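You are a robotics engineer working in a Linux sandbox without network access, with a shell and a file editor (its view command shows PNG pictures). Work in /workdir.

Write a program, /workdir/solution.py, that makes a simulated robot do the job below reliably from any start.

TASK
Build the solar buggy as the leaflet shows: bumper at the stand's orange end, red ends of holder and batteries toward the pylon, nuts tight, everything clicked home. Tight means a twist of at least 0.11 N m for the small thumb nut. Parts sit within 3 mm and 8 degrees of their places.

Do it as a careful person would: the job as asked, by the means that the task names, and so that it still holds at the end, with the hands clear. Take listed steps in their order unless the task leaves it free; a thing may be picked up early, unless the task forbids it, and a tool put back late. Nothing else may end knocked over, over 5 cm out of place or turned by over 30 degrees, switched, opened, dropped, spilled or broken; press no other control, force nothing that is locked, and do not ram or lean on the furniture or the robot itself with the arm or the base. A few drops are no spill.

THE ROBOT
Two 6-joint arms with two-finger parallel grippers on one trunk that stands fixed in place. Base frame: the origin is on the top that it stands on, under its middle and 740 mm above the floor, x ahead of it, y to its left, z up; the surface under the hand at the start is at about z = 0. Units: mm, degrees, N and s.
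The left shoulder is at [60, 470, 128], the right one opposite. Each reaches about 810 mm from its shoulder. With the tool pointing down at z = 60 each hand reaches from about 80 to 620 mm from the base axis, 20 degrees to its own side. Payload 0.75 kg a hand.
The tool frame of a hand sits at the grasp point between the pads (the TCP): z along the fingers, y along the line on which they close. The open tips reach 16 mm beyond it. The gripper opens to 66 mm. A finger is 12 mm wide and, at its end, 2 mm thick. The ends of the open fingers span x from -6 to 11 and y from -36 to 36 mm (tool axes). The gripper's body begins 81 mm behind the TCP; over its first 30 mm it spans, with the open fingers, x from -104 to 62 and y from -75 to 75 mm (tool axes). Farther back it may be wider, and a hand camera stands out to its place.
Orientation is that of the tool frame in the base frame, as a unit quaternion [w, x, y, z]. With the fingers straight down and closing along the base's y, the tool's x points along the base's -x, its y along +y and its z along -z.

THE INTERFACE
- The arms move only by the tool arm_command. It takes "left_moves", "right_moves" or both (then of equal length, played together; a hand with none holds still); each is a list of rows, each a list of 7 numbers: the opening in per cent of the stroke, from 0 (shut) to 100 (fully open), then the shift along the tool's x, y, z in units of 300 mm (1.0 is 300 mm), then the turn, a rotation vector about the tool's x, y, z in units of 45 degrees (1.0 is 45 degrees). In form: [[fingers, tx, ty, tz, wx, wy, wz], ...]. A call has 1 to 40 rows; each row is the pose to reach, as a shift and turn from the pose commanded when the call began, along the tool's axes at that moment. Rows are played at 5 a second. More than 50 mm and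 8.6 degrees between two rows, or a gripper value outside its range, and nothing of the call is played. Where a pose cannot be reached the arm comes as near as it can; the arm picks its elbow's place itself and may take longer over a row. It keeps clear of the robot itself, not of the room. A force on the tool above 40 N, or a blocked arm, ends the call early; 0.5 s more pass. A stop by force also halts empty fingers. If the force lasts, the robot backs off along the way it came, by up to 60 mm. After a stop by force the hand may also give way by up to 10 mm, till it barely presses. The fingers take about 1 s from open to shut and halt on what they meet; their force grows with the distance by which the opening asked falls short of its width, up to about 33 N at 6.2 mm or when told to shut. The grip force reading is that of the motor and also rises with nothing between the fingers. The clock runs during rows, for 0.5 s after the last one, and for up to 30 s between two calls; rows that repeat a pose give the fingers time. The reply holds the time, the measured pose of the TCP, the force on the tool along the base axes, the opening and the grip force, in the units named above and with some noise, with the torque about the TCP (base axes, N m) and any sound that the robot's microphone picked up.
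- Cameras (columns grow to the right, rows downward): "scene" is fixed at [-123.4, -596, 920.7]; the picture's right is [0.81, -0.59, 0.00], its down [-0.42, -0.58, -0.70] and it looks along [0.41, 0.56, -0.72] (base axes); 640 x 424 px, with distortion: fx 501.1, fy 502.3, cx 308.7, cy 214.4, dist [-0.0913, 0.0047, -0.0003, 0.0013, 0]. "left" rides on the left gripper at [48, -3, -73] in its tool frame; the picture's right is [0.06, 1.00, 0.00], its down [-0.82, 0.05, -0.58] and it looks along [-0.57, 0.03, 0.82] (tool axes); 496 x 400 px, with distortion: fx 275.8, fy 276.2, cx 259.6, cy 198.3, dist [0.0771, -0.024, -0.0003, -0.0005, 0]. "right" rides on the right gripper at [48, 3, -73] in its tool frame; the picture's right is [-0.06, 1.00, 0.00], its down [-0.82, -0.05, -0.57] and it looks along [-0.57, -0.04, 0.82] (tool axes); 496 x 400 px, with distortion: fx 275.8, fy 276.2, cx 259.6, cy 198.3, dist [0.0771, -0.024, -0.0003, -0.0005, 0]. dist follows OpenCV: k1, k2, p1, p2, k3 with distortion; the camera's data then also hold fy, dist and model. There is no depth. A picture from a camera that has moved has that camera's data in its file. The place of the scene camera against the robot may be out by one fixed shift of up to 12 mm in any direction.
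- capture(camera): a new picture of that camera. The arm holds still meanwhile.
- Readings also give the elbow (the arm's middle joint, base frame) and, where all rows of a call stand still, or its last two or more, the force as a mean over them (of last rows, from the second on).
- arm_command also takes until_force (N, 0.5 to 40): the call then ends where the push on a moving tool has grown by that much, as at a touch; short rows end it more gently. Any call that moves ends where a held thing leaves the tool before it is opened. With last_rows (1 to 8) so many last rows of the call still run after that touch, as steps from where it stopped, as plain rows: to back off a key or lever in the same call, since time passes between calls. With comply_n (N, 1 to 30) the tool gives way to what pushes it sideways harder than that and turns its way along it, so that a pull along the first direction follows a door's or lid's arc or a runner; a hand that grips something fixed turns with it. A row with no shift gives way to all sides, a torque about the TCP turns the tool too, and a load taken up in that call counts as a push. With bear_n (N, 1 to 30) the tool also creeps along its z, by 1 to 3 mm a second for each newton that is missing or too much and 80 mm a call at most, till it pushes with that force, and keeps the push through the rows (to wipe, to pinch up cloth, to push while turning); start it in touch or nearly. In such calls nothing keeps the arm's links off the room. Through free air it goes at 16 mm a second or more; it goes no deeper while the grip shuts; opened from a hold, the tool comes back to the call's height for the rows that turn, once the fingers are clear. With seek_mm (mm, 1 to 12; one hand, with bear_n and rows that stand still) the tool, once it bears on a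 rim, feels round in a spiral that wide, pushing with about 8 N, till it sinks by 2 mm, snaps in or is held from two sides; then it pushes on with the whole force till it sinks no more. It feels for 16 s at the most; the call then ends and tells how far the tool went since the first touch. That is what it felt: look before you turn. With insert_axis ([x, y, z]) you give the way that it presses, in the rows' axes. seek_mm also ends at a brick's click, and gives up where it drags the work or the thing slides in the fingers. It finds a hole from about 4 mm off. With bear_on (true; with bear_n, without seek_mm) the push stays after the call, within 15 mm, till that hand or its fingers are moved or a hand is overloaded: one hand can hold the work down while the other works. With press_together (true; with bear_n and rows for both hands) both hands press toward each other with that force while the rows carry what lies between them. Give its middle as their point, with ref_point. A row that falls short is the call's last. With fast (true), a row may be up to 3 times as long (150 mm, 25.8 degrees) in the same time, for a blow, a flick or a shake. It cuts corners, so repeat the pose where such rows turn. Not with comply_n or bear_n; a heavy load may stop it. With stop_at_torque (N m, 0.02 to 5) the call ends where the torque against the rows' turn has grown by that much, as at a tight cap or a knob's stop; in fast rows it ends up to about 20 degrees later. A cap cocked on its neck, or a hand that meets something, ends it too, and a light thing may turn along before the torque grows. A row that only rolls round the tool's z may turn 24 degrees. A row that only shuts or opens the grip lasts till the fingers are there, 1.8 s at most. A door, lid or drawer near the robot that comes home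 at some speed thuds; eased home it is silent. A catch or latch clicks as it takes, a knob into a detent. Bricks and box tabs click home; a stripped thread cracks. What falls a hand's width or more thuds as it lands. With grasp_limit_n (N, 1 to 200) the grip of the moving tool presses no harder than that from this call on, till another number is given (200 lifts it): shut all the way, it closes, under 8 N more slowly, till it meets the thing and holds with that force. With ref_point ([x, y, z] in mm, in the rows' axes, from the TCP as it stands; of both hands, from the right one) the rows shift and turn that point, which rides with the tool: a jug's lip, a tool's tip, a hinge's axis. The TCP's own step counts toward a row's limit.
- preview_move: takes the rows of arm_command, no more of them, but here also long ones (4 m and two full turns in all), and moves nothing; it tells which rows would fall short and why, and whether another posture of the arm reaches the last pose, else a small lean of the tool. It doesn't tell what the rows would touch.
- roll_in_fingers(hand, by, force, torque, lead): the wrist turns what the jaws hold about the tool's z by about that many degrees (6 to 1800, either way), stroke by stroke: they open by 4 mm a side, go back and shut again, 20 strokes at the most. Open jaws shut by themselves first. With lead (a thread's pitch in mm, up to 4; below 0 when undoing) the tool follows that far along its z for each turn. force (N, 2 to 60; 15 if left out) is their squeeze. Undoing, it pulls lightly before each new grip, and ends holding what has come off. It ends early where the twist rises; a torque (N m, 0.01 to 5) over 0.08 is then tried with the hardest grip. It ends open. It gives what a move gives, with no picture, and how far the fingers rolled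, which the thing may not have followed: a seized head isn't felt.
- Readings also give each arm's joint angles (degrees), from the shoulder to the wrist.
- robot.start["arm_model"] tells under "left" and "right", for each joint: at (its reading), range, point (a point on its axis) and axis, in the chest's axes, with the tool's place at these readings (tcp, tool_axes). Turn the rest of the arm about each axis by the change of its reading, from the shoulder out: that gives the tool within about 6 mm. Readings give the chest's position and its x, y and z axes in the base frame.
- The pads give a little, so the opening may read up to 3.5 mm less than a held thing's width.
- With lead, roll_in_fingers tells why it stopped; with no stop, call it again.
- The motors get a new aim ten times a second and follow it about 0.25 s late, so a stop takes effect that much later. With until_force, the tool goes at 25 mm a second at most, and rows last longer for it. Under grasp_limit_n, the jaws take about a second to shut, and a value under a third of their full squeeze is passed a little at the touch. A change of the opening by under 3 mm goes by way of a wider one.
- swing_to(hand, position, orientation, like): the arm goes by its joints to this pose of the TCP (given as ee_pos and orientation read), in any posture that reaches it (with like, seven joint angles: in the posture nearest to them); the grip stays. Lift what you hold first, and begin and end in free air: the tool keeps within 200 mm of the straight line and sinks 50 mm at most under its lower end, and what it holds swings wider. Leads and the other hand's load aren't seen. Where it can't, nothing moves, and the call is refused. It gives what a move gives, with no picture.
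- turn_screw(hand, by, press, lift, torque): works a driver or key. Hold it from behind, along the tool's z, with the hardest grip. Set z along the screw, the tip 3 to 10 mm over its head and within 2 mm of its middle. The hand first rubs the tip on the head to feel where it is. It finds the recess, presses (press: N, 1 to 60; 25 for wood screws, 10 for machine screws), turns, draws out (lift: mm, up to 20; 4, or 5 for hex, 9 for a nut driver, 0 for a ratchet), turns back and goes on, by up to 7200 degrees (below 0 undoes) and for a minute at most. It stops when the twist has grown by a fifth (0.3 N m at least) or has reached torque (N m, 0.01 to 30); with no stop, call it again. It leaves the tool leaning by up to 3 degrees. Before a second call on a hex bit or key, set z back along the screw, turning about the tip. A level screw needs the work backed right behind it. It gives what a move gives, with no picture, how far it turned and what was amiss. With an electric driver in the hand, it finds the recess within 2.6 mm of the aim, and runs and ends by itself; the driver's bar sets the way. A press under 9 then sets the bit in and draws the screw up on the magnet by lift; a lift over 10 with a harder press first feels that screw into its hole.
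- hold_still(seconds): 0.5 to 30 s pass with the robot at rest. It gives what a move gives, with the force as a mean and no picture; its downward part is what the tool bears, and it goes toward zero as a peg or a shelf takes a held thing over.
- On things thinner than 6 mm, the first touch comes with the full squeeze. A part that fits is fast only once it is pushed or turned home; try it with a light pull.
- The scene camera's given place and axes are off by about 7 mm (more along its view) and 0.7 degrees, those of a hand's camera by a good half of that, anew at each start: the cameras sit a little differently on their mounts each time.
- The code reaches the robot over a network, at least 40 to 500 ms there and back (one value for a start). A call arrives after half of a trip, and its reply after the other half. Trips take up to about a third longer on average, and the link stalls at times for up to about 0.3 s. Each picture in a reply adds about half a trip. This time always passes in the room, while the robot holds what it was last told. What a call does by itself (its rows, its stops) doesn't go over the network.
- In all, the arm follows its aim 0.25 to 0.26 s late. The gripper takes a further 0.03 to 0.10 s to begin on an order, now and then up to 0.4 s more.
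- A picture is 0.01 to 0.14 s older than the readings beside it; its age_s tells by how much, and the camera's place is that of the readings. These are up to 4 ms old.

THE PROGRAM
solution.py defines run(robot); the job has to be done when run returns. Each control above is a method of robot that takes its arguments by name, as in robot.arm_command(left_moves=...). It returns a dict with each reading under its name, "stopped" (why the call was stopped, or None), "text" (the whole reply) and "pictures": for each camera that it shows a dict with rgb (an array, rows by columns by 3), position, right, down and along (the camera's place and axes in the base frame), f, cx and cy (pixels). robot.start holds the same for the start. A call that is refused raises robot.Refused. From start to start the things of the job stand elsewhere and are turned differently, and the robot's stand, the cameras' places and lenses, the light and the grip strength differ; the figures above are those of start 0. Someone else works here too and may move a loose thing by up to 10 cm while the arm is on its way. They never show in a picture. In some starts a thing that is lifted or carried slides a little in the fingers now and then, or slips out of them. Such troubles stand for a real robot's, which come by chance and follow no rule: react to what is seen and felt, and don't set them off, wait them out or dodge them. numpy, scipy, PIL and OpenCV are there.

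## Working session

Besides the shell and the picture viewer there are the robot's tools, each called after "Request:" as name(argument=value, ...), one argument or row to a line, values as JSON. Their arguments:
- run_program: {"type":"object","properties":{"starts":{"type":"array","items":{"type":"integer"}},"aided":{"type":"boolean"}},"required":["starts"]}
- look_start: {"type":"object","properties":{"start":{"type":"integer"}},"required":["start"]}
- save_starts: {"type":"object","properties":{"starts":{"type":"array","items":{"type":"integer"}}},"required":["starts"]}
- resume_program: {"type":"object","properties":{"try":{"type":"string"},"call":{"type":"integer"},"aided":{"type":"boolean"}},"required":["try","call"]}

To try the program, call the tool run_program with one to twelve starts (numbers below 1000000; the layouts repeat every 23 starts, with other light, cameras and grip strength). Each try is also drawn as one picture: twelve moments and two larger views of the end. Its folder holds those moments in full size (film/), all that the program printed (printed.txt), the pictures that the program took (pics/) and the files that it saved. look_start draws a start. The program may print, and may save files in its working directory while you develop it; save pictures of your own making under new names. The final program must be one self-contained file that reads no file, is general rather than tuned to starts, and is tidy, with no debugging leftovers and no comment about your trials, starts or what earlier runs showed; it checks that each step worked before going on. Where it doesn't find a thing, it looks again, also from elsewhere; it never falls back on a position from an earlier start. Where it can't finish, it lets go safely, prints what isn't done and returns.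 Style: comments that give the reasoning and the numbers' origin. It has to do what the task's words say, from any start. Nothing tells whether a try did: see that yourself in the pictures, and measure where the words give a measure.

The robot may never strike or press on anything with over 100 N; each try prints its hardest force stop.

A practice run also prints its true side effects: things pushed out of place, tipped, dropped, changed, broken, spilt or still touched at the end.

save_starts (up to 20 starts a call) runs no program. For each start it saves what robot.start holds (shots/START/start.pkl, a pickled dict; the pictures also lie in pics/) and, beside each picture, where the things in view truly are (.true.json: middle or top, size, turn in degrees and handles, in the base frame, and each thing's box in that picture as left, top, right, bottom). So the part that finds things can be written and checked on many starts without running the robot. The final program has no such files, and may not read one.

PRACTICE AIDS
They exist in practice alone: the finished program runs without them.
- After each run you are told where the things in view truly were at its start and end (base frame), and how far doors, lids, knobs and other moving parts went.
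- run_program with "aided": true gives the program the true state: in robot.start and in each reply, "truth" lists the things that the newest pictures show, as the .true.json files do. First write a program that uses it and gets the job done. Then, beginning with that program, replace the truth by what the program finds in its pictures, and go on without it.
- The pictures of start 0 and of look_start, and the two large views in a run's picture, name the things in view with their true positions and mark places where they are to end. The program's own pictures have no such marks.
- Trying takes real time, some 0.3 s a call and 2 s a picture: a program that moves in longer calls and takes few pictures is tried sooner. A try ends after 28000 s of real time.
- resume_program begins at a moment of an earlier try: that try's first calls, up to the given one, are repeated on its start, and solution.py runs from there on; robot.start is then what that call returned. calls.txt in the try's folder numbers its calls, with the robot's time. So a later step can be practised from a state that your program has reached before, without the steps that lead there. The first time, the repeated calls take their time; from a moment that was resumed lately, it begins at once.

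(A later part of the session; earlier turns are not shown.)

```bash
cd /workdir; cat src/i_build.py
```

```text
# ------------------------------------------------------------------ building

BARE_STAND = Kind("stand", moved(STAND.pieces, shift(z=-STAND_TOP)), "wood orange", 360, raised=STAND_TOP)
PADS = shift(PAD_X, 0, 12)  # where the fingers touch a part
PITCH = 0.8  # of the posts' M5 thread
# Offsets at which the propeller's hole is offered to the shaft: the middle twice, then a spiral out to 1.8 mm.
TRIES = [np.zeros(3)] * 2 + [0.5 * math.sqrt(k) * spin("z", 137.5 * k)[:3, 0] for k in range(1, 14)]
TWIST = 0.16  # N m: the 0.11 asked for, with room for the error of the torque reading
CATCHES = {CHASSIS: (KEEPER, BUMPER, SWITCH, HOLDER, PYLON), HOLDER: (BATTERY,), PYLON: (CLIP,)}  # what clicks onto what
STROKE_END = 140.0  # the wrist rolls from minus this to plus this, well within its range


def press(arm, forces, out):
    """Pushes ever harder until a catch clicks. A level push would tip the buggy, so it is aimed down toward the bumper."""
    for force in forces:
        if not arm.clicked:
            arm.push(-force * unit(out + 0.3 * UP))
            note("press", force, arm.force, arm.clicked)  # dev


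class Load:
    """A part in the fingers: its pose in the tool frame, and that pose's covariance."""

    def __init__(self, arm, grasp, t):
        self.arm, self.grasp, self.kind, self.pose = arm, grasp, grasp.kind, t
        # The pylon's foot is 62 mm from the pads and often hidden, so a doubtful fit mustn't swing it.
        self.covariance = self.spread([0.8, 0.5, 0.8], [0.5, 0.5, 0.7] if self.kind is PYLON else [0.7, 1.5, 0.7])
        self.mask = self.edges = None

    def points(self):
        return apply(self.pose, skin(self.kind))

    def thing(self, shot):
        return Thing(self.kind, shot.tool() @ self.pose)

    def spread(self, mm, degrees):
        """Covariance from standard deviations at the pads, along the tool's axes."""
        pinched = carry_twist(inverse(PADS) @ self.pose)
        return pinched @ spread(mm, degrees) @ pinched.T

    def is_held(self):
        return self.grasp.width - 5 < self.arm.gap < self.grasp.width + 3

    def check(self):
        if not self.is_held():
            raise Trouble("the %s has left the fingers" % self.kind.name)

    def has_slid(self, view):
        """The camera rides on the hand, so a part that sits firm keeps its edges on the same rows."""
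        self.check()
        edges = view.level_edges()
        match = {rows: np.corrcoef(self.edges, np.roll(edges, -rows, 0)[self.mask])[0, 1] for rows in range(-12, 13)}
        return match[0] < max(0.2, 0.5 * max(match.values()))

    def measure(self, shot, others, plain=False):
        """Sees how the part sits in the fingers. plain: only the table is behind it, so all its edges can be trusted."""
        self.check()
        if self.mask is not None and not self.has_slid(shot.view):
            return note("steady", shot=shot, held=self.pose)  # dev
            return
        to_camera, scene = inverse(self.arm.mount), shot.scene(others)
        # A part slides mostly along the fingers, or swings between the pads. The fewer its edges, the more likely a chance fit.
        tries = [(0, self.covariance, 3, 0.05)] * (self.mask is None)
        tries += [(0, self.covariance + self.spread([1.2, 0.3, 3], [0.7, 3, 0.7]), 14, 0.025)]
        tries += [(swing, self.spread([3, 0.5, 3], [1.5, 8, 1.5]), 14, 0) for swing in (0, -14, 14, -28, 28)]
        fits = []
        for swing, covariance, reach, favour in tries:
            if favour or plain and abs(swing) < 20 or max(entry[1].quality for entry in fits) < 0.5:
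                guess = to_camera @ PADS @ spin("y", swing) @ inverse(PADS) @ self.pose
                found = fit(shot.view, self.kind.solid, guess, covariance, reach, scene)
                most_runs = max([found.runs] + [entry[1].runs for entry in fits[:1]])
                fits.append((found.quality * min(1, 2 * found.runs / (most_runs + 1)) + favour * (1 + 40 / (found.runs + 5)), found, covariance))
        _, found, covariance = max(fits, key=lambda entry: entry[0])
        seen = self.arm.mount @ found.pose
        change = twist_between(PADS, seen @ inverse(self.pose) @ PADS)  # dev
        note("in hand" if self.mask is None else "SLID", np.array([f[1].quality for f in fits]), found.runs, change[:3], change[3:] / DEG, shot=shot, held=seen)  # dev
        self.pose, self.covariance = seen, np.linalg.inv(np.linalg.inv(covariance) + found.information / 2)
        self.mask = shot.covered([self.thing(shot)]) & (cv2.erode(shot.view.free, np.ones((9, 1))) > 0)
        self.edges = shot.view.level_edges()[self.mask]


class Builder(Table):
    def __init__(self, robot):
        super().__init__(robot)
        self.built, self.load, self.last_seen = [], None, None

    def frame(self):
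        return self.buggy.pose if self.buggy else self.stand.pose @ shift(z=STAND_TOP)

    def planner(self, step, *without, pressing=False):
        return Planner(self.arms, step, self.frame(), self.room(*without), pressing)

    def plan(self, step):
        """The next move, and the thing that it is made with: a part for this step, or one that is in its way."""
        def best(things, moves):
            move = cheapest_move(moves)
            return move and (things[moves.index(move)], move)
        parts = [thing for thing in self.loose if thing.kind is step.kind]
        found = best(parts, [self.planner(step, thing).onward(thing.pose) for thing in parts])
        places = [apply(self.frame() @ step.seat, step.kind.solid.middle), parts[0].centre()]
        for other in sorted(self.loose, key=lambda thing: np.linalg.norm(places - thing.centre(), axis=1).min())[:5]:
            if not found and other not in parts and self.planner(step, parts[0], other).onward(parts[0].pose):
                own_step = next(later for later in STEPS if later.kind is other.kind)
                found = best([other], [self.planner(own_step, other).stopover(other.pose, other.kind.rests[0])])
        found = found or best(parts, [self.planner(step, thing).drag(thing.pose) for thing in parts])
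        if not found and not parts[0].rest:  # fresh pictures may show it to lie otherwise
            self.take_up(parts[0])
            raise Trouble("the %s can't be gripped as it seems to lie" % step.kind.name)
        if not found:
            raise Lost("there is no way to bring the %s to its place" % step.kind.name)
        note("plan", found[0].kind.name, found[1].start.arm.name, getattr(found[1].goal, "tilt", found[1].goal), found[1].cost, found[0].pose[:2, 3], found[1].end.part[:2, 3], found[1].start.opening, found[1].end.opening, np.degrees(np.arccos(-np.array([(s.part @ s.grasp.pose)[2, 2] for s in found[1][1:3]]))).round(), found[1].start.grasp.pose[:3, 3])  # dev
        return found

    def take_up(self, thing):
        """From here on the part counts as missing until it is built in or laid down."""
        self.loose.remove(thing)
        self.last_seen = thing.centre()

    def confirm(self, shot, thing):
        """Checks a part that is about to be touched; gives its pose as this arm sees it."""
        found = shot.sight(thing, self.things(), 2, 3)
        seen = shot.camera() @ found.pose
        note("hover", found.quality, found.likeness, found.runs, (seen - thing.pose)[:3, 3], shot=shot, thing=thing.pose)  # dev
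        # In the hand's shadow a part may show poorly; one that has just been seen from four sides is believed sooner.
        if found.quality < (0.53 if thing.rest and not thing.was_sought else 0.42):
            raise Trouble("the %s isn't where it was" % thing.kind.name)
        thing.pose = laid_down(thing, seen).pose
        return pose(seen[:3, 3], thing.pose[:3, :3])

    def reach_for(self, thing, start):
        """Brings the hand to just before a part. Gives the part's pose as this arm sees it."""
        arm, hold = start.arm, start.grasp.pose
        self.use(arm)
        arm.opening = start.opening
        self.tried.append(start.part @ hold)
        self.travel(arm, start.part @ hold @ shift(z=-HOVER))
        self.take_up(thing)
        arm.line(self.confirm(self.look(arm), thing) @ hold @ shift(z=-22), 10)
        part = self.confirm(self.look(arm), thing)
        arm.settle(part @ hold @ shift(z=-16), (part @ hold)[:3, 2], within=0.6)
        return part

    def drag(self, thing, start, end):
        """Slides a part along the table under the fingertips. It may turn on the way, so it is looked for afterward."""
        arm, way = start.arm, pose(end.part[:3, 3] - start.part[:3, 3])
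        touch = shift(z=-1) @ self.reach_for(thing, start) @ start.grasp.pose
        arm.opening = start.grasp.width
        arm.line(touch, 3, touching=True)
        bend = arm.bend(-5 * UP)
        arm.play([q + bend for q in [arm.q] * 3 + arm.straight(arm.q, way @ touch, 5)], touching=True)
        note("dragged", arm.tool()[:3, 3] - (way @ touch)[:3, 3], arm.force)  # dev
        self.last_seen = apply(way, thing.centre())
        self.let_go(arm.opening)

    def pick(self, thing, start):
        arm, grasp = start.arm, start.grasp
        part = self.reach_for(thing, start)
        target = part @ grasp.pose
        arm.line(target, 4)
        # Only 2 mm of the propeller's hub rise above its blades, and 3.5 of a panel above the table: the tips rest on these.
        if thing.kind is PROPELLER and thing.pose[2, 2] > 0 or thing.centre()[2] < 3:
            arm.line(target @ shift(z=2), 2, touching=True)
        note("at grasp", twist_between(target, arm.tool())[:3])  # dev
        if np.linalg.norm((arm.tool() - target)[:3, 3]) > 6:
            raise Trouble("the hand can't get at the %s" % thing.kind.name)
        arm.grip(0, grasp_limit_n=200)
        held = inverse(arm.tool()) @ part
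        note("shut", arm.gap, grasp.width, twist_between(target, arm.tool())[:3])  # dev
        self.load = Load(arm, grasp, shift(y=-apply(held, grasp.pinch.frame[:3, 3])[1]) @ held)
        if not self.load.is_held():
            raise Trouble("the fingers missed the %s" % thing.kind.name)
        arm.line(pose((CARRY_HEIGHT + 5) * (UP if thing.rest else self.way_free())) @ arm.tool(), 10)
        self.load.measure(self.look(arm, grasp.width), self.things(), plain=True)

    def way_free(self):
        """The direction in which a held part comes free of what it fell on. Straight up, it might hook under something."""
        arm, room = self.load.arm, self.room()
        points = apply(arm.tool(), np.vstack([self.load.points(), hand_points(round(arm.gap))[:, :3]]))
        ways = [UP] + [unit(UP + 1.5 * spin("z", yaw)[:3, 0]) for yaw in range(0, 360, 45)]
        return max(ways, key=lambda way: 2 * way[2] + np.mean([room.distances(points + mm * way, 3.0).min() for mm in range(6, 31, 4)]))

    def bring(self, t):
        """Carries the held part to a pose."""
        load = self.load
        own = next(step for step in STEPS if step.kind is load.kind)
        catches = [((load.pose @ inverse(own.seat) @ step.seat)[:3, 3], thing.pose[:3, 3])
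                   for step in STEPS if step.kind in CATCHES.get(load.kind, ()) for thing in self.loose if thing.kind is step.kind]
        self.carry(load.arm, t @ inverse(load.pose), load.points(), catches)

    def put_down(self, end, rest):
        load, arm = self.load, self.load.arm
        self.bring(shift(z=CARRY_HEIGHT + 2) @ end.part)
        load.measure(self.look(arm, load.grasp.width), self.things(), plain=True)
        target = end.part @ inverse(load.pose)
        arm.line(shift(z=5) @ target, 8)
        arm.line(shift(z=-1) @ target, 2, touching=True)
        note("put down", twist_between(target, arm.tool())[:3])  # dev
        thing = laid_down(Thing(load.kind, end.part, rest), arm.tool() @ load.pose)
        self.last_seen = thing.centre()
        if rest.stable:
            self.loose.append(thing)
        self.let_go(end.opening)

    def let_go(self, opening):
        arm, self.load = self.busy, None
        arm.relax()
        was = arm.tool()
        arm.grip(opening)
        note("opened", twist_between(was, arm.tool())[:3], arm.gap)  # dev
        arm.line(backed_off(was), 10)

    def frame_in(self, shot, *extra, before=None):
        """The chassis's pose as this arm sees it, or, before it is on the stand, the place for it.

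        before: what this arm saw a moment ago, in case it is now hidden."""
        base = self.buggy or Thing(BARE_STAND, self.frame())
        others = [*extra] + self.things(None if self.buggy else self.stand)
        found = shot.sight(base, others, 1.5, 0.7)
        if found.quality < 0.5:
            found = max(found, shot.sight(base, others, 4, 2), key=lambda f: f.quality)
        frame = shot.camera() @ found.pose
        change = twist_between(base.pose, frame)  # dev
        note("base", found.quality, found.runs, change[:3], change[3:] / DEG, shot=shot, frame=frame)  # dev
        if before is not None and (found.runs < 60 or found.quality < 0.42):
            return before
        if found.quality < 0.42:
            raise Trouble("the %s can't be made out" % base.kind.name)
        return frame

    def step_aside(self):
        """Moves a wide part 50 mm to the side, where it doesn't hide what it goes onto."""
        arm, across = self.load.arm, -50 * np.sign(self.frame()[0, 1]) * self.frame()[:3, 1]
        for up, side in itertools.product((0, 25, 50), (1, -1)):
            goal = arm.solve(pose(side * across + up * UP) @ arm.tool(), arm.q)
            if arm.margin(goal) > 0 and self.shortfall(arm, [goal], self.load.points(), 8) <= 0:
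                return arm.glide(goal)

    def line_up(self, step, seat, out):
        """Brings the part to just before its seat's mouth, on pictures of both the part and what it goes onto.

        Gives the tool's pose for a seated part, or None if it slid or clicked in meanwhile."""
        load, arm = self.load, self.load.arm
        above, is_wide = arm.q, step.kind in (CHASSIS, PANEL)
        if is_wide:
            self.step_aside()
        shot = self.look(arm, load.grasp.width)
        load.measure(shot, self.things())
        frame = self.frame_in(shot, load.thing(shot))
        if is_wide:
            arm.glide(above)
        # An outstretched arm may miss by 5 mm at the first go, so that is made farther out.
        arm.settle(pose((step.lead_in + 11) * out) @ frame @ seat @ inverse(load.pose), -out, tries=1)
        for _ in range(3):
            arm.settle(pose((step.lead_in + 4) * out) @ frame @ seat @ inverse(load.pose), -out)
            if arm.clicked:
                return None
            shot = self.look(arm, load.grasp.width)
            if load.has_slid(shot.view):
                return note("slid near the seat", shot=shot, held=load.pose)  # dev
                return None
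            if step.kind is not CHASSIS:
                frame = self.frame_in(shot, load.thing(shot), before=frame)
            target = frame @ seat @ inverse(load.pose)
            off = arm.tool()[:3, 3] - target[:3, 3]
< truncated lines 267-284 >
...) * out) @ target, -out)
        # Often it only sticks. Without a click to end it, feeling round with a part that is in would wrench at the buggy.
        if not step.has_entered(short()) and not step.clicks:
            arm.relax()
            arm.bear(6, -out)
            note("borne", arm.tool()[:3, 3] - target[:3, 3], arm.force, arm.gap, arm.clicked)  # dev
        if not step.has_entered(short()):
            arm.bear(14 if step.clicks else 9, -out, seek_mm=3)
            note("sought", arm.tool()[:3, 3] - target[:3, 3], arm.force, arm.gap, arm.clicked)  # dev
        if not step.has_entered(short()) or step.clicks and astray() > 3.5:  # so far off, it has sunk beside its pegs
            return np.inf
        if short() > step.depth + 1:
            arm.line(pose((step.depth - 1 - short()) * out) @ arm.tool(), 3, touching=True)
            note("moved", arm.tool()[:3, 3] - target[:3, 3], arm.force, arm.clicked)  # dev
        if step.clicks:
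            press(arm, step.forces[:1], out)
            note("pressed", arm.tool()[:3, 3] - target[:3, 3], arm.force, arm.gap, arm.clicked)  # dev
        return np.inf if step.kind is PYLON and short() > 1.5 else short()  # let go half in, the pylon would topple

    def push_on_shaft(self, step, target, out):
        """Like insert, for the propeller. Its hole catches the shaft only within 0.8 mm, and the level hand strays by as much.

        Feeling round under load would lever the pylon out, so it is offered again and again with a light touch."""
        arm = self.load.arm
        for offset in TRIES:
            aim = pose(target[:3, :3] @ offset) @ target
            arm.settle(pose((step.lead_in + 2.5) * out) @ aim, -out)
            self.load.check()
            for depth in (3.4, 2.2, 1):  # the arm's friction reads as up to 5 N, and each mm against the shaft's tip adds 4
                arm.line(pose(depth * out) @ aim, 2, touching=True)
                note("peck", offset[:2], arm.tool()[:3, 3] - target[:3, 3], arm.force @ out, arm.clicked)  # dev
                if arm.clicked or arm.force @ out > 7.5:
                    break
            if (arm.tool()[:3, 3] - target[:3, 3]) @ out < 2.5:  # against the shaft's tip, the hand stays 3 to 5 mm short
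                press(arm, step.forces, out)
            if arm.clicked:
                return 0.0
            arm.line(pose((step.lead_in + 2.5) * out) @ aim, 3)
            if arm.popped:
                raise Trouble("the push has worked a part loose")
        return np.inf

    def screw_down(self, seat, end):
        """Runs a nut down its thread stroke by stroke, and tightens it."""
        arm, hold, left = end.arm, end.grasp.pose, THREAD
        self.load = None
        arm.relax()
        for _ in range(16):
            arm.grip(end.opening)
            arm.line(shift(z=7) @ arm.tool())  # the hand sags as it rolls, and a fingertip could catch on the panel's edge
            arm.relax()
            arm.roll(-STROKE_END, 23)
            shot = self.look(arm)
            nut = shift(z=max(left, 0)) @ seat
            post = self.frame_in(shot, Thing(NUT, self.frame() @ nut))
            own = shot.sight(Thing(NUT, post @ nut), self.things(), 1.5, 1)  # dev
            note("nut", left, own.quality, (inverse(post @ seat) @ shot.camera() @ own.pose)[:3, 3], arm.tool()[:3, 3] - (post @ seat @ hold)[:3, 3], [(t["centre"], t["yaw"]) for t in SPY.truth if "nut" in t["name"] and t["centre"][2] > 50])  # dev
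            post = NUT.nearest_twin(post @ seat, arm.tool() @ inverse(hold))
            arm.settle(shift(z=2) @ post @ hold, within=0.5)
            arm.relax()
            # With a light grip the fingers slip before a fast stroke can strain the thread.
            arm.grip(0, grasp_limit_n=10)
            stopped = arm.roll(STROKE_END, 15, stop_at_torque=0.07)
            left -= PITCH * (arm.wrist() + STROKE_END) / 360
            note("stroke", stopped, arm.wrist(), arm.gap, arm.tool()[:3, 3] - (post @ hold)[:3, 3])  # dev
            if stopped and arm.wrist() < STROKE_END - 40:
                arm.grip(0, grasp_limit_n=200)
                before = arm.wrist()
                tight = arm.roll(min(before + 100, STROKE_END), 2.6, stop_at_torque=TWIST)
                note("tighten", tight, arm.wrist() - before, arm.force)  # dev
                if tight:
                    return
        raise Lost("a nut turns without getting tight")

    def enter(self, step, end, seat, out):
        """Takes the held part into its seat's mouth, and gives how far from home it has stopped."""
        load, arm = self.load, self.load.arm
        # The pylon's foot would pass the panel and a nut by under 4 mm, so it comes down a little behind its pocket.
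        ready = pose(-5 * (step.kind is PYLON) * self.frame()[:3, 0]) @ drawn_out(end.part, out, step.lead_in + 25)
        insert = self.push_on_shaft if step.kind is PROPELLER else self.insert
        self.bring(ready)
        arm.clicked = False
        self.tried.append(end.part @ end.grasp.pose)
        # Along the pads a part's place is least certain, so after a miss it is offered to either side.
        aside, misses = unit(np.cross(out, arm.tool()[:3, 1])) @ self.frame()[:3, :3], 0
        for _ in range(4):
            try:
                target = self.line_up(step, pose((0, 1.5, -1.5, 0)[misses] * aside) @ seat, out)
                short = np.inf if target is None else insert(step, target, out)
                misses += target is not None
            except Trouble:
                if not arm.clicked:
                    raise
            if arm.clicked or step.has_entered(short):
                return 0.0 if arm.clicked else short
            arm.line(ready @ inverse(load.pose), 5)
        raise Trouble("the %s won't go into its place" % step.kind.name)

    def seat(self, step, end):
        """Puts the held part in and lets go. If it isn't home yet, it counts as loose in its seat's mouth."""
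        arm, seat, out = end.arm, inverse(self.frame()) @ end.part, (self.frame() @ step.seat)[:3, 2]
        short = self.enter(step, end, seat, out)
        if step.kind is NUT:
            self.screw_down(seat, end)
        # A part that has entered is never pulled back: its catch might hold and lift the whole buggy.
        self.let_go(end.opening)
        if step.kind is NUT or arm.clicked or not step.clicks and short < 1.3:
            self.add(step, seat, arm)
        else:
            self.loose.append(Thing(step.kind, pose(max(short, 0) * out) @ end.part, None))

    def in_mouth(self, step, thing):
        """The seat (in the chassis's frame) whose mouth the part stands in, or None."""
        seat = step.kind.nearest_twin(self.frame() @ step.seat, thing.pose)
        if step.kind is PROPELLER:
            seat = seat @ spin("z", heading(inverse(seat) @ thing.pose))
        out, off = (self.frame() @ step.seat)[:3, 2], thing.centre() - apply(seat, thing.solid.middle)
        if (np.linalg.norm(np.cross(off, out)) < 3.5 and -3 < off @ out < step.lead_in
                and np.linalg.norm(twist_between(seat, thing.pose)[3:]) < 14 * DEG):
            return inverse(self.frame()) @ seat

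    def finish(self, step, thing, seat):
        """Brings a part home that stands in its seat's mouth, with the fingertips."""
        end, out = self.planner(step, thing, pressing=step.kind is not NUT).ending(), (self.frame() @ step.seat)[:3, 2]
        if not end:
            raise Trouble("there is no room to press the %s" % step.kind.name)
        arm, hold = end.arm, inverse(self.frame()) @ end.part @ end.grasp.pose
        self.use(arm)
        arm.opening = end.opening
        self.tried.append(self.frame() @ hold)
        high = (thing.centre() - apply(self.frame() @ seat, thing.solid.middle)) @ out
        self.travel(arm, drawn_out(self.frame() @ hold, out, high + 35))
        self.take_up(thing)
        shot = self.look(arm)
        self.confirm(shot, thing)
        target = self.frame_in(shot, thing) @ hold
        if step.kind is NUT:
            arm.line(pose(THREAD * out) @ target, 6)
            self.screw_down(seat, end)
            self.let_go(end.opening)
            return self.add(step, seat, arm)
        arm.opening = end.grasp.width
        arm.settle(pose((high + 6) * out) @ target, -out)
        arm.line(pose(-1.5 * out) @ target, 2, touching=True)
        press(arm, step.forces, out)
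        note("tips", arm.tool()[:3, 3] - target[:3, 3], arm.force, arm.clicked)  # dev
        short = (arm.tool()[:3, 3] - target[:3, 3]) @ out
        arm.relax()
        arm.line(drawn_out(target, out, 40), 8)
        arm.grip(STROKE / 2)
        if arm.clicked or short < 1.5:
            self.add(step, seat, arm)
        else:
            self.loose.append(Thing(step.kind, pose(short * out) @ self.frame() @ seat, None))

    def press_again(self):
        """A pop tells that a catch has let go, but not which. So each that can still be reached is pressed home once more."""
        print("a catch has let go; pressing the parts home again")
        built, loose = self.built, self.loose
        for step, seat in built:
            if step.clicks and step.kind is not PROPELLER:
                self.assemble([entry for entry in built if entry[0] is not step])
                self.loose = loose + [Thing(step.kind, self.frame() @ seat, None)]
                with contextlib.suppress(Trouble):
                    self.finish(step, self.loose[-1], seat)
        self.assemble(built)
        self.loose = loose
        for arm in self.arms:
            arm.popped = False

    def assemble(self, built):
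        pieces = [piece for step, seat in built for piece in moved(step.kind.pieces, seat)]
        self.built, self.buggy = built, Thing(Kind("buggy", pieces, "teal", 360, raised=STAND_TOP), self.frame())

    def add(self, step, seat, arm):
        """Takes a part for built in once a picture shows it in its seat, and sees where the buggy has come to stand."""
        shot, part = self.look(arm), Thing(step.kind, self.frame() @ seat, None)
        self.last_seen, frame = part.centre(), self.frame_in(shot, part, before=self.frame())
        part.pose = frame @ seat
        found = shot.sight(part, self.things(), 1.5 if step.kind is CHASSIS else 1, 1.5)
        seen, out = shot.camera() @ found.pose, (frame @ step.seat)[:3, 2]
        off = apply(seen, part.solid.middle) - part.centre()
        note("seated", found.quality, found.runs, off)  # dev
        # It can't lie deeper than its seat, so that much is the picture's error.
        if found.quality < 0.42 or np.linalg.norm(off - min(off @ out, 0) * out) > 3.5:
            raise Trouble("the %s isn't seen in its place" % step.kind.name)
        self.assemble(self.built + [(step, seat)])
        self.buggy.pose = laid_down(self.buggy, seen @ inverse(seat) if step.kind is CHASSIS else frame).pose

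    def recover(self):
        """After a trouble: backs off, and lays a part that is still held on the table."""
        arm, load = self.busy, self.load
        if not arm:
            return
        if load:
            self.last_seen = apply(arm.tool() @ load.pose, load.kind.solid.middle)
        if load and not load.is_held():
            self.load, load = None, None
        back = shift(z=15) @ arm.tool() if load else backed_off(arm.tool(), 40)
        if arm.margin(arm.solve(back, arm.q)) > -3:
            arm.line(back, 10)
        if load:
            planner = self.planner(next(step for step in STEPS if step.kind is load.kind))
            held = Stance(arm, Grasp(load.kind, load.grasp.pinch, inverse(load.pose), 0))
            # Where the fingertips stand out below the part, it is let go a little above the table.
            rests = load.kind.rests[:1] + [Rest(shift(z=high), 0) for high in (4, 10)] + load.kind.rests[1:]
            move = next(filter(None, (planner.stopover(None, rest, held) for rest in rests)), None)
            if not move:
                raise Lost("there is no place to lay the %s down" % load.kind.name)
            self.put_down(move.end, move.goal)

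    def missing(self):
        """The kinds of the parts still to be built in whose places aren't known."""
        needed = collections.Counter(step.kind for step in STEPS[len(self.built):])
        return list((needed - collections.Counter(thing.kind for thing in self.loose)).elements())

    def advance(self, step, may_press):
        """One move toward a step's end. Tells whether it was a press on a part in its seat's mouth."""
        for kind in self.missing():
            self.search(kind, self.last_seen)
        for thing in self.loose:
            seat = self.in_mouth(step, thing) if thing.kind is step.kind and may_press else None
            if seat is not None:
                self.finish(step, thing, seat)
                return True
        thing, move = self.plan(step)
        if move.goal == "drag":
            self.drag(thing, move.start, move.end)
        else:
            self.pick(thing, move.start)
            self.seat(step, move.end) if move.goal == "seat" else self.put_down(move.end, move.goal)
        return False

    def perform(self, step):
        """Does one step of the leaflet, with fresh attempts where something goes wrong."""
        done, presses, troubled, troubles, self.tried = len(self.built) + 1, 0, False, collections.Counter(), []
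        for _ in range(25):
            try:
                if troubled:
                    self.recover()
                if any(arm.popped for arm in self.arms):
                    self.press_again()
                if len(self.built) == done:
                    return
                presses, troubled = presses + 1 if self.advance(step, presses < 2) else 0, False
            except Trouble as trouble:
                troubled, troubles[str(trouble)] = True, troubles[str(trouble)] + 1
                if troubles[str(trouble)] == 7:
                    raise
                print("%s; trying again" % trouble)
                note("TROUBLE", trouble, self.busy.tool()[:3, 3])  # dev
        raise Lost("the %s couldn't be fitted" % step.kind.name)

    def lower_and_let_go(self):
        """The last resort for a held part: straight down onto whatever is under it."""
        arm, ground = self.busy, widened(np.maximum(relief(self.things()), self.heights), 6)
        points = apply(arm.tool(), np.vstack([hand_points(round(arm.gap))[:, :3], self.load.points()]))
        arm.line(shift(z=min(0, 2 - (points[:, 2] - height_at(ground, points)).min())) @ arm.tool(), 8)
        self.let_go(self.load.grasp.width + 10)

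    def withdraw(self):
        """Lays down what is still held, and takes the working hand back to its side."""
        for action in (self.recover, self.lower_and_let_go):
            with contextlib.suppress(Trouble, Lost):
                if self.load:
                    action()
        with contextlib.suppress(Trouble):
            self.park()
```

```bash
cd /workdir; cat src/e_arm.py; sed -n 262,288p src/i_build.py; cat src/z_run.py src/_head.py
```

```text
# ---------------------------------------------------------------------- arms

JOINTS = [0, 1, 3, 4, 5, 6]  # the third of the seven listed joints is rigid
DOWN = spin("y", 180)
STROKE = 66.0
STIFFNESS = np.array([2900, 3500, 5500, 1200, 4200, 1500])  # N mm a degree, from pressing on the table


class Trouble(Exception):
    """A step went wrong in a way that a fresh attempt may cure."""


class Arm:
    """Moves one arm to true poses, making up for its encoder offsets and its friction."""

    # What the cameras calibrate: six joint zeros, then twists of the foot and of the tool.
    ERROR_SIZES = np.r_[np.array([1.2, 1.0, 1.0, 3.0, 2.0, 3.0]) * DEG,
                        0.7, 0.7, 1.5, np.array([0.3, 0.3, 0.1]) * DEG,
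                        0.7, 0.7, 1.0, np.array([0.25, 0.25, 0.3]) * DEG]

    def __init__(self, robot, name):
        self.robot, self.name = robot, name
        self.side = 1 if name == "left" else -1
        start, model = robot.start, robot.start["arm_model"][name]
        chest = pose(start["chest position"], np.array(start["chest axes"]).T)
        self.zero = np.array(model["at"])[JOINTS] * DEG
        self.limits = np.array(model["range"])[JOINTS] * DEG
        self.points = apply(chest, np.array(model["point"])[JOINTS])
        self.axes = unit(np.array(model["axis"])[JOINTS] @ chest[:3, :3].T)
        self.home = chest @ pose(model["tcp"], Rotation.from_matrix(np.array(model["tool_axes"]).T).as_matrix())
        self.foot = pose(self.points[1])
        self._home_angles, (hinge, forearm, along) = self._angles(self.home)
        self._senses = np.sign((self.axes * [(0, 0, 1), hinge, hinge, forearm, hinge, along]).sum(1))
        self.errors = np.zeros(18)
        self.opening = STROKE
        self.take(start)
        given = start["pictures"][name]
        axes = Rotation.from_matrix(np.array([given["right"], given["down"], given["along"]], float).T).as_matrix()
        self.mount, self.gains = inverse(self.chain(self.q)[0]) @ pose(given["position"], axes), np.ones(3)
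        self.clicked = self.popped = False
        self.assume_at_rest()

    def chain(self, q):
        """Pose of the tool as the motors see it, and its twist per radian of each joint."""
        t, points, axes = np.eye(4), [], []
        for point, axis, angle in zip(self.points, self.axes, q - self.zero):
            points.append(apply(t, point))
            axes.append(t[:3, :3] @ axis)
            r = turn(axis * angle)
            t = t @ pose(point - r @ point, r)
        t = t @ self.home
        return t, np.vstack([(np.cross(axes, t[:3, 3] - points) @ t[:3, :3]).T, (axes @ t[:3, :3]).T])

    def _invert(self, target, q):
        for _ in range(40):
            t, rows = self.chain(q)
            step = np.linalg.lstsq(rows, twist_between(t, target), rcond=None)[0]
            q = q + step * min(1.0, 0.5 / (np.abs(step).max() + 1e-12))
            if np.abs(step).max() < 1e-4:
                return q
        return None

    def _foot_error(self):
        return twisted(self.foot, self.errors[6:12]) @ inverse(self.foot)

    def tool(self, q=None):
        """The true pose of the tool."""
        q = self.q if q is None else q
        return twisted(self._foot_error() @ self.chain(q + self.errors[:6])[0], self.errors[12:])

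    def error_rows(self, q):
        """Twist of the tool per calibration number."""
        t, rows = self.chain(q + self.errors[:6])
        return np.hstack([rows, carry_twist(inverse(self.foot) @ t), np.eye(6)])

    def _angles(self, tools):
        """Joint angles in closed form (elbow up, wrist unflipped), each in its own sense and from its own zero."""
        wrist = tools[..., :3, :3] @ apply(inverse(self.home), self.points[4]) + tools[..., :3, 3] - self.points[1]
        upper, fore = np.linalg.norm(self.points[2] - self.points[1]), np.linalg.norm(self.points[4] - self.points[2])
        swing, span = np.arctan2(wrist[..., 1], wrist[..., 0]), np.linalg.norm(wrist, axis=-1)
        bend = np.arccos(np.clip((span ** 2 - upper ** 2 - fore ** 2) / (2 * upper * fore), -1, 1))
        rise = np.arcsin(wrist[..., 2] / span) + np.arctan2(fore * np.sin(bend), upper + fore * np.cos(bend))
        hinge = np.stack([-np.sin(swing), np.cos(swing), 0 * swing], -1)
        forearm = np.stack([np.cos(swing) * np.cos(rise - bend), np.sin(swing) * np.cos(rise - bend), np.sin(rise - bend)], -1)
        under, y, z = np.cross(hinge, forearm), tools[..., :3, 1], tools[..., :3, 2]
        twist = np.arctan2((z * hinge).sum(-1), (z * under).sum(-1))
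        pivot = np.cos(twist)[..., None] * hinge - np.sin(twist)[..., None] * under
        roll = np.arctan2((np.cross(pivot, y) * z).sum(-1), (pivot * y).sum(-1))
        angles = np.stack([swing, -rise, bend, twist, np.arccos(np.clip((z * forearm).sum(-1), -1, 1)), roll], -1)
        return angles, (hinge, forearm, z)

    def roughly(self, targets):
        """Joint readings for one pose or many, good to about a degree."""
        angles = self._angles(inverse(self._foot_error()) @ targets)[0]
        q = self.zero + self._senses * (angles - self._home_angles) - self.errors[:6]
        return (q + math.pi) % (2 * math.pi) - math.pi

    def solve(self, target, near=None):
        """Joint readings that truly give this pose, or None."""
        wanted = inverse(self._foot_error()) @ target @ inverse(twisted(np.eye(4), self.errors[12:]))
        q = self._invert(wanted, (self.roughly(target) if near is None else near) + self.errors[:6])
        return None if q is None else q - self.errors[:6]

    def margin(self, q):
        """Degrees to the nearest joint limit. A nearly straight elbow or wrist counts as one."""
        if q is None:
            return -90.0
        low = np.maximum(self.limits[:, 0], np.array([-180, -180, 14, -152, 10, -180]) * DEG)
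        high = np.minimum(self.limits[:, 1], np.array([180, 180, 162, 152, 180, 180]) * DEG)
        return np.minimum(q - low, high - q).min(-1) / DEG - 4

    def take(self, reply):
        """Keeps the readings. Joint angles come in steps of 0.1 degree; the pose reading refines them."""
        w, x, y, z = reply[self.name + "_orientation"]
        read = pose(reply[self.name + "_ee_pos"], Rotation.from_quat([x, y, z, w]).as_matrix())
        rough = np.array(reply[self.name + "_joint angles"])[JOINTS] * DEG
        t, rows = self.chain(rough)
        weighted = rows.T @ np.linalg.inv(spread(0.1, 0.06))
        self.q = rough + np.linalg.solve(weighted @ rows + np.eye(6) / (0.03 * DEG) ** 2,
                                         weighted @ twist_between(t, read))
        self.gap = reply[self.name + "_finger_gap"]
        self.force = np.array(reply[self.name + "_force"])

    def lead(self, q, sliding):
        """How far each joint's command runs ahead of it while it slides forward (+1) or back (-1).

        Measured on the free arm: the shoulder's friction and sag grow with the reach."""
        reach = np.linalg.norm((self.chain(q)[0][:3, 3] - self.points[1])[:2]) / 500
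        friction = np.array([0.11, 0.1 + 0.8 * reach, 0.3, 0.12, 0.08, 0.17])
        return (np.array([0, -1.1 * reach, -0.4, 0, 0, 0]) + friction * sliding) * DEG

    def assume_at_rest(self):
        """After the robot has moved the command by itself, it is taken to balance the arm."""
        self.sliding = np.zeros(6)
        self.aim = self.q + self.lead(self.q, self.sliding)

    def send(self, targets, **options):
        """One call. The targets are poses relative to the commanded pose at its start."""
        rows = [[100 * self.opening / STROKE, *t[:3, 3] / 300, *rotvec(t) / (45 * DEG)] for t in targets]
        try:
            reply = self.robot.arm_command(**{self.name + "_moves": [[float(v) for v in row] for row in rows]}, **options)
        except self.robot.Refused as refusal:
            self.assume_at_rest()
            raise Trouble(str(refusal)) from refusal
        self.take(reply)
        self.clicked |= "snap" in str(reply.get("heard"))
        self.popped |= "pop" in str(reply.get("heard"))
        if reply["stopped"]:  # a stop sets the command to the measured pose
            self.sliding, self.aim = np.zeros(6), self.q.copy()
        return reply

    def play(self, path, rest=2, touching=False, **options):
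        """Runs through joint positions, one a row, taking up each joint's friction where it turns round."""
        path, last = list(path) + [path[-1]] * rest, self.q
        while True:
            base, targets = inverse(self.chain(self.aim)[0]), [np.eye(4)]
            while path and len(targets) <= 36:
                q = path.pop(0)
                turned = np.abs(q - last) > 0.1 * DEG
                self.sliding, last = np.where(turned, np.sign(q - last), self.sliding), np.where(turned, q, last)
                self.aim = q + self.lead(q, self.sliding)
                step = twist_between(targets[-1], base @ self.chain(self.aim)[0])
                # A row may span 50 mm and 8.6 degrees.
                parts = 1 + int(max(np.linalg.norm(step[:3]) / 48, np.linalg.norm(step[3:]) / (8.4 * DEG)))
                targets += [twisted(targets[-1], step * (k + 1) / parts) for k in range(parts)]
            reply = self.send(targets[1:41], **options)
            if reply["stopped"]:
                raise Trouble(reply["stopped"])
            if not path:
                if not touching:
                    self.aim = self.q + np.clip(self.aim - self.q, self.lead(self.q, -1.5), self.lead(self.q, 1.5))
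                return

    def follow(self, way, speed=40.0, **options):
        """Through joint positions at up to speed mm a row, easing in and out so that the soft joints don't overshoot."""
        way = np.array([self.q, *way])
        marks = [self.chain(q)[0] for q in way]
        steps = np.array([twist_between(a, b) for a, b in zip(marks, marks[1:])])
        rows = np.r_[0, np.cumsum(np.maximum(np.linalg.norm(steps[:, :3], axis=1) / speed, np.linalg.norm(steps[:, 3:], axis=1) / (7.5 * DEG)))]
        self.play(np.transpose([np.interp(eased(rows[-1]) * rows[-1], rows, angles) for angles in way.T]), **options)

    def glide(self, q, **options):
        self.follow(np.linspace(self.q, q, 5)[1:], **options)

    def straight(self, start, target, speed):
        """Joint positions along a straight way to a true pose, up to speed mm apart."""
        here = self.tool(start)
        whole = twist_between(here, target)
        path = [start]
        for share in eased(max(np.linalg.norm(whole[:3]) / speed, np.linalg.norm(whole[3:]) / (6 * DEG))):
            path.append(self.solve(twisted(here, whole * share), path[-1]))
            if path[-1] is None or self.margin(path[-1]) < min(-3.0, self.margin(start) - 0.5):
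                raise Trouble("a straight move leaves the %s arm's reach" % self.name)
        return path[1:]

    def line(self, target, speed=20.0, **options):
        self.play(self.straight(self.q, target, speed), **options)

    def settle(self, target, way=(0, 0, -1), within=0.4, tries=6):
        """Comes to rest at the target, heading along way.

        The joints stick and slip, so small corrections miss. Each one is therefore made with a
        run-up that has all joints sliding in the same sense every time."""
        goal = self.solve(target, self.q)
        back = self.solve(shift(*-8 * np.array(way)) @ target, self.q)
        if goal is None or back is None:
            raise Trouble("a pose is beyond the %s arm's reach" % self.name)
        sense = np.where(np.abs(goal - back) > 0.15 * DEG, np.sign(goal - back), 1)
        run_up = sense * np.maximum(np.abs(goal - back), np.array([0.4, 0.4, 0.6, 0.5, 0.6, 0.6]) * DEG)
        for attempt in range(tries):
            start = [self.q + (goal - run_up - self.q) * share for share in (0.5, 1, 1)]
            self.play(start + [goal - run_up * share for share in (0.75, 0.5, 0.3, 0.15, 0.05, 0)])
            expected = self.q + self.lead(self.q, sense)
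            self.aim += (expected - self.aim) * (1.0, 0.7, 0.5)[min(attempt, 2)]
            off = self.tool()[:3, 3] - target[:3, 3]
            along = off @ way
            is_there = np.linalg.norm(off - along * np.array(way)) < within * (1 + 0.15 * attempt) and abs(along) < 1.5
            if is_there or self.clicked:  # a further run-up would pull at a catch that has taken
                return

    def bend(self, force):
        """By how much the command has to lead each joint to press with a force (base frame)."""
        t, rows = self.chain(self.q)
        return rows[:3].T @ (force @ t[:3, :3]) / STIFFNESS * DEG

    def push(self, force):
        """Presses on what the tool touches. A command that merely lay deeper would push sideways too."""
        bend = self.bend(force)
        self.play([self.q + bend * share for share in (0.4, 0.55, 0.7, 0.85, 1)], rest=3, touching=True)

    def relax(self):
        """Takes the push off, so that the hand stays where it is when it lets go."""
        self.sliding = np.zeros(6)
        self.play([self.q], rest=1)

    def bear(self, force, way, **options):
        """Creeps along way (base frame) until it pushes with that force."""
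        self.send([np.eye(4)] * 12, bear_n=force, insert_axis=[float(v) for v in way @ self.tool()[:3, :3]], **options)
        self.assume_at_rest()
        self.aim += self.bend(-self.force)

    def wrist(self):
        """The last joint's angle in degrees, counted about the tool's z."""
        return self._senses[5] * self.q[5] / DEG

    def roll(self, angle, rate, **options):
        """Turns the last joint alone to such an angle, by up to rate degrees a row. Tells whether it was stopped."""
        by = angle - self._senses[5] * self.aim[5] / DEG
        rows = math.ceil(abs(by) / rate + 1e-6)
        self.aim[5] = self._senses[5] * angle * DEG
        return bool(self.send([spin("z", by * (k + 1) / rows) for k in range(rows)], **options)["stopped"])

    def grip(self, opening, **options):
        self.opening = float(np.clip(opening, 0, STROKE))
        return self.send([np.eye(4)] * 3, **options)


def eased(length):
    """Shares of a way that is so many full rows long, with slower rows at both ends."""
    count = math.ceil(length + 2)
    speeds = np.minimum(np.minimum(np.arange(1, count + 1) / 2, np.arange(count, 0, -1) / 3), 1)
    return np.cumsum(speeds) / speeds.sum()
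                return None
            if step.kind is not CHASSIS:
                frame = self.frame_in(shot, load.thing(shot), before=frame)
            target = frame @ seat @ inverse(load.pose)
            off = arm.tool()[:3, 3] - target[:3, 3]
            note("off", off, twist_between(target, arm.tool())[3:] / DEG, shot=shot, held=load.pose)  # dev
            if np.linalg.norm(np.cross(off, out)) < 0.7 and np.linalg.norm(twist_between(target, arm.tool())[3:]) < 2 * DEG:
                break
        return target

    def insert(self, step, target, out):
        """Pushes the held part toward its seat, and gives how far from it the hand has stopped (0 at a click)."""
        arm = self.load.arm

        def short():
            return 0.0 if arm.clicked else (arm.tool()[:3, 3] - target[:3, 3]) @ out

        def astray():
            return 0.0 if arm.clicked else np.linalg.norm(np.cross(arm.tool()[:3, 3] - target[:3, 3], out))
        arm.line(pose(max(step.lead_in - 6, -1.0) * out) @ target, 2, touching=True)
        note("in", arm.tool()[:3, 3] - target[:3, 3], arm.force, arm.gap, arm.clicked)  # dev
        if not step.has_entered(short()) and astray() > 1.8:  # it has skidded on the rim
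            arm.settle(pose((short() + 3) * out) @ target, -out)
        # Often it only sticks. Without a click to end it, feeling round with a part that is in would wrench at the buggy.
        if not step.has_entered(short()) and not step.clicks:
            arm.relax()
            arm.bear(6, -out)


def run(robot):
    builder = Builder(robot)
    try:
        builder.survey()
        for step in STEPS:
            builder.perform(step)
        print("The buggy is built.")
    except (Lost, Trouble) as reason:
        print("Stopped, as %s. Not built in: %s." % (reason, ", ".join(step.kind.name for step in STEPS[len(builder.built):])))
    finally:
        builder.withdraw()
"""Builds the solar buggy on its stand, in the leaflet's order.

1. Both hand cameras survey the table. Solid models of the parts are fitted to the pictures, and the same fits
   calibrate the cameras' mounts and the arms' joint zeros.
2. For each step a planner picks an arm and a grasp that leave the fingers room at both ends. Where there is none,
   the part is first laid down anew, righted or dragged, or what is in the way is put aside.
3. The part is measured in the fingers and lined up on a picture that shows both it and the buggy. A step counts
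   as done on the catch's click, on the depth reached, or on the nut's torque.
4. A part that has been moved or has slipped is looked for, in any pose, and the step is tried afresh.
"""
```

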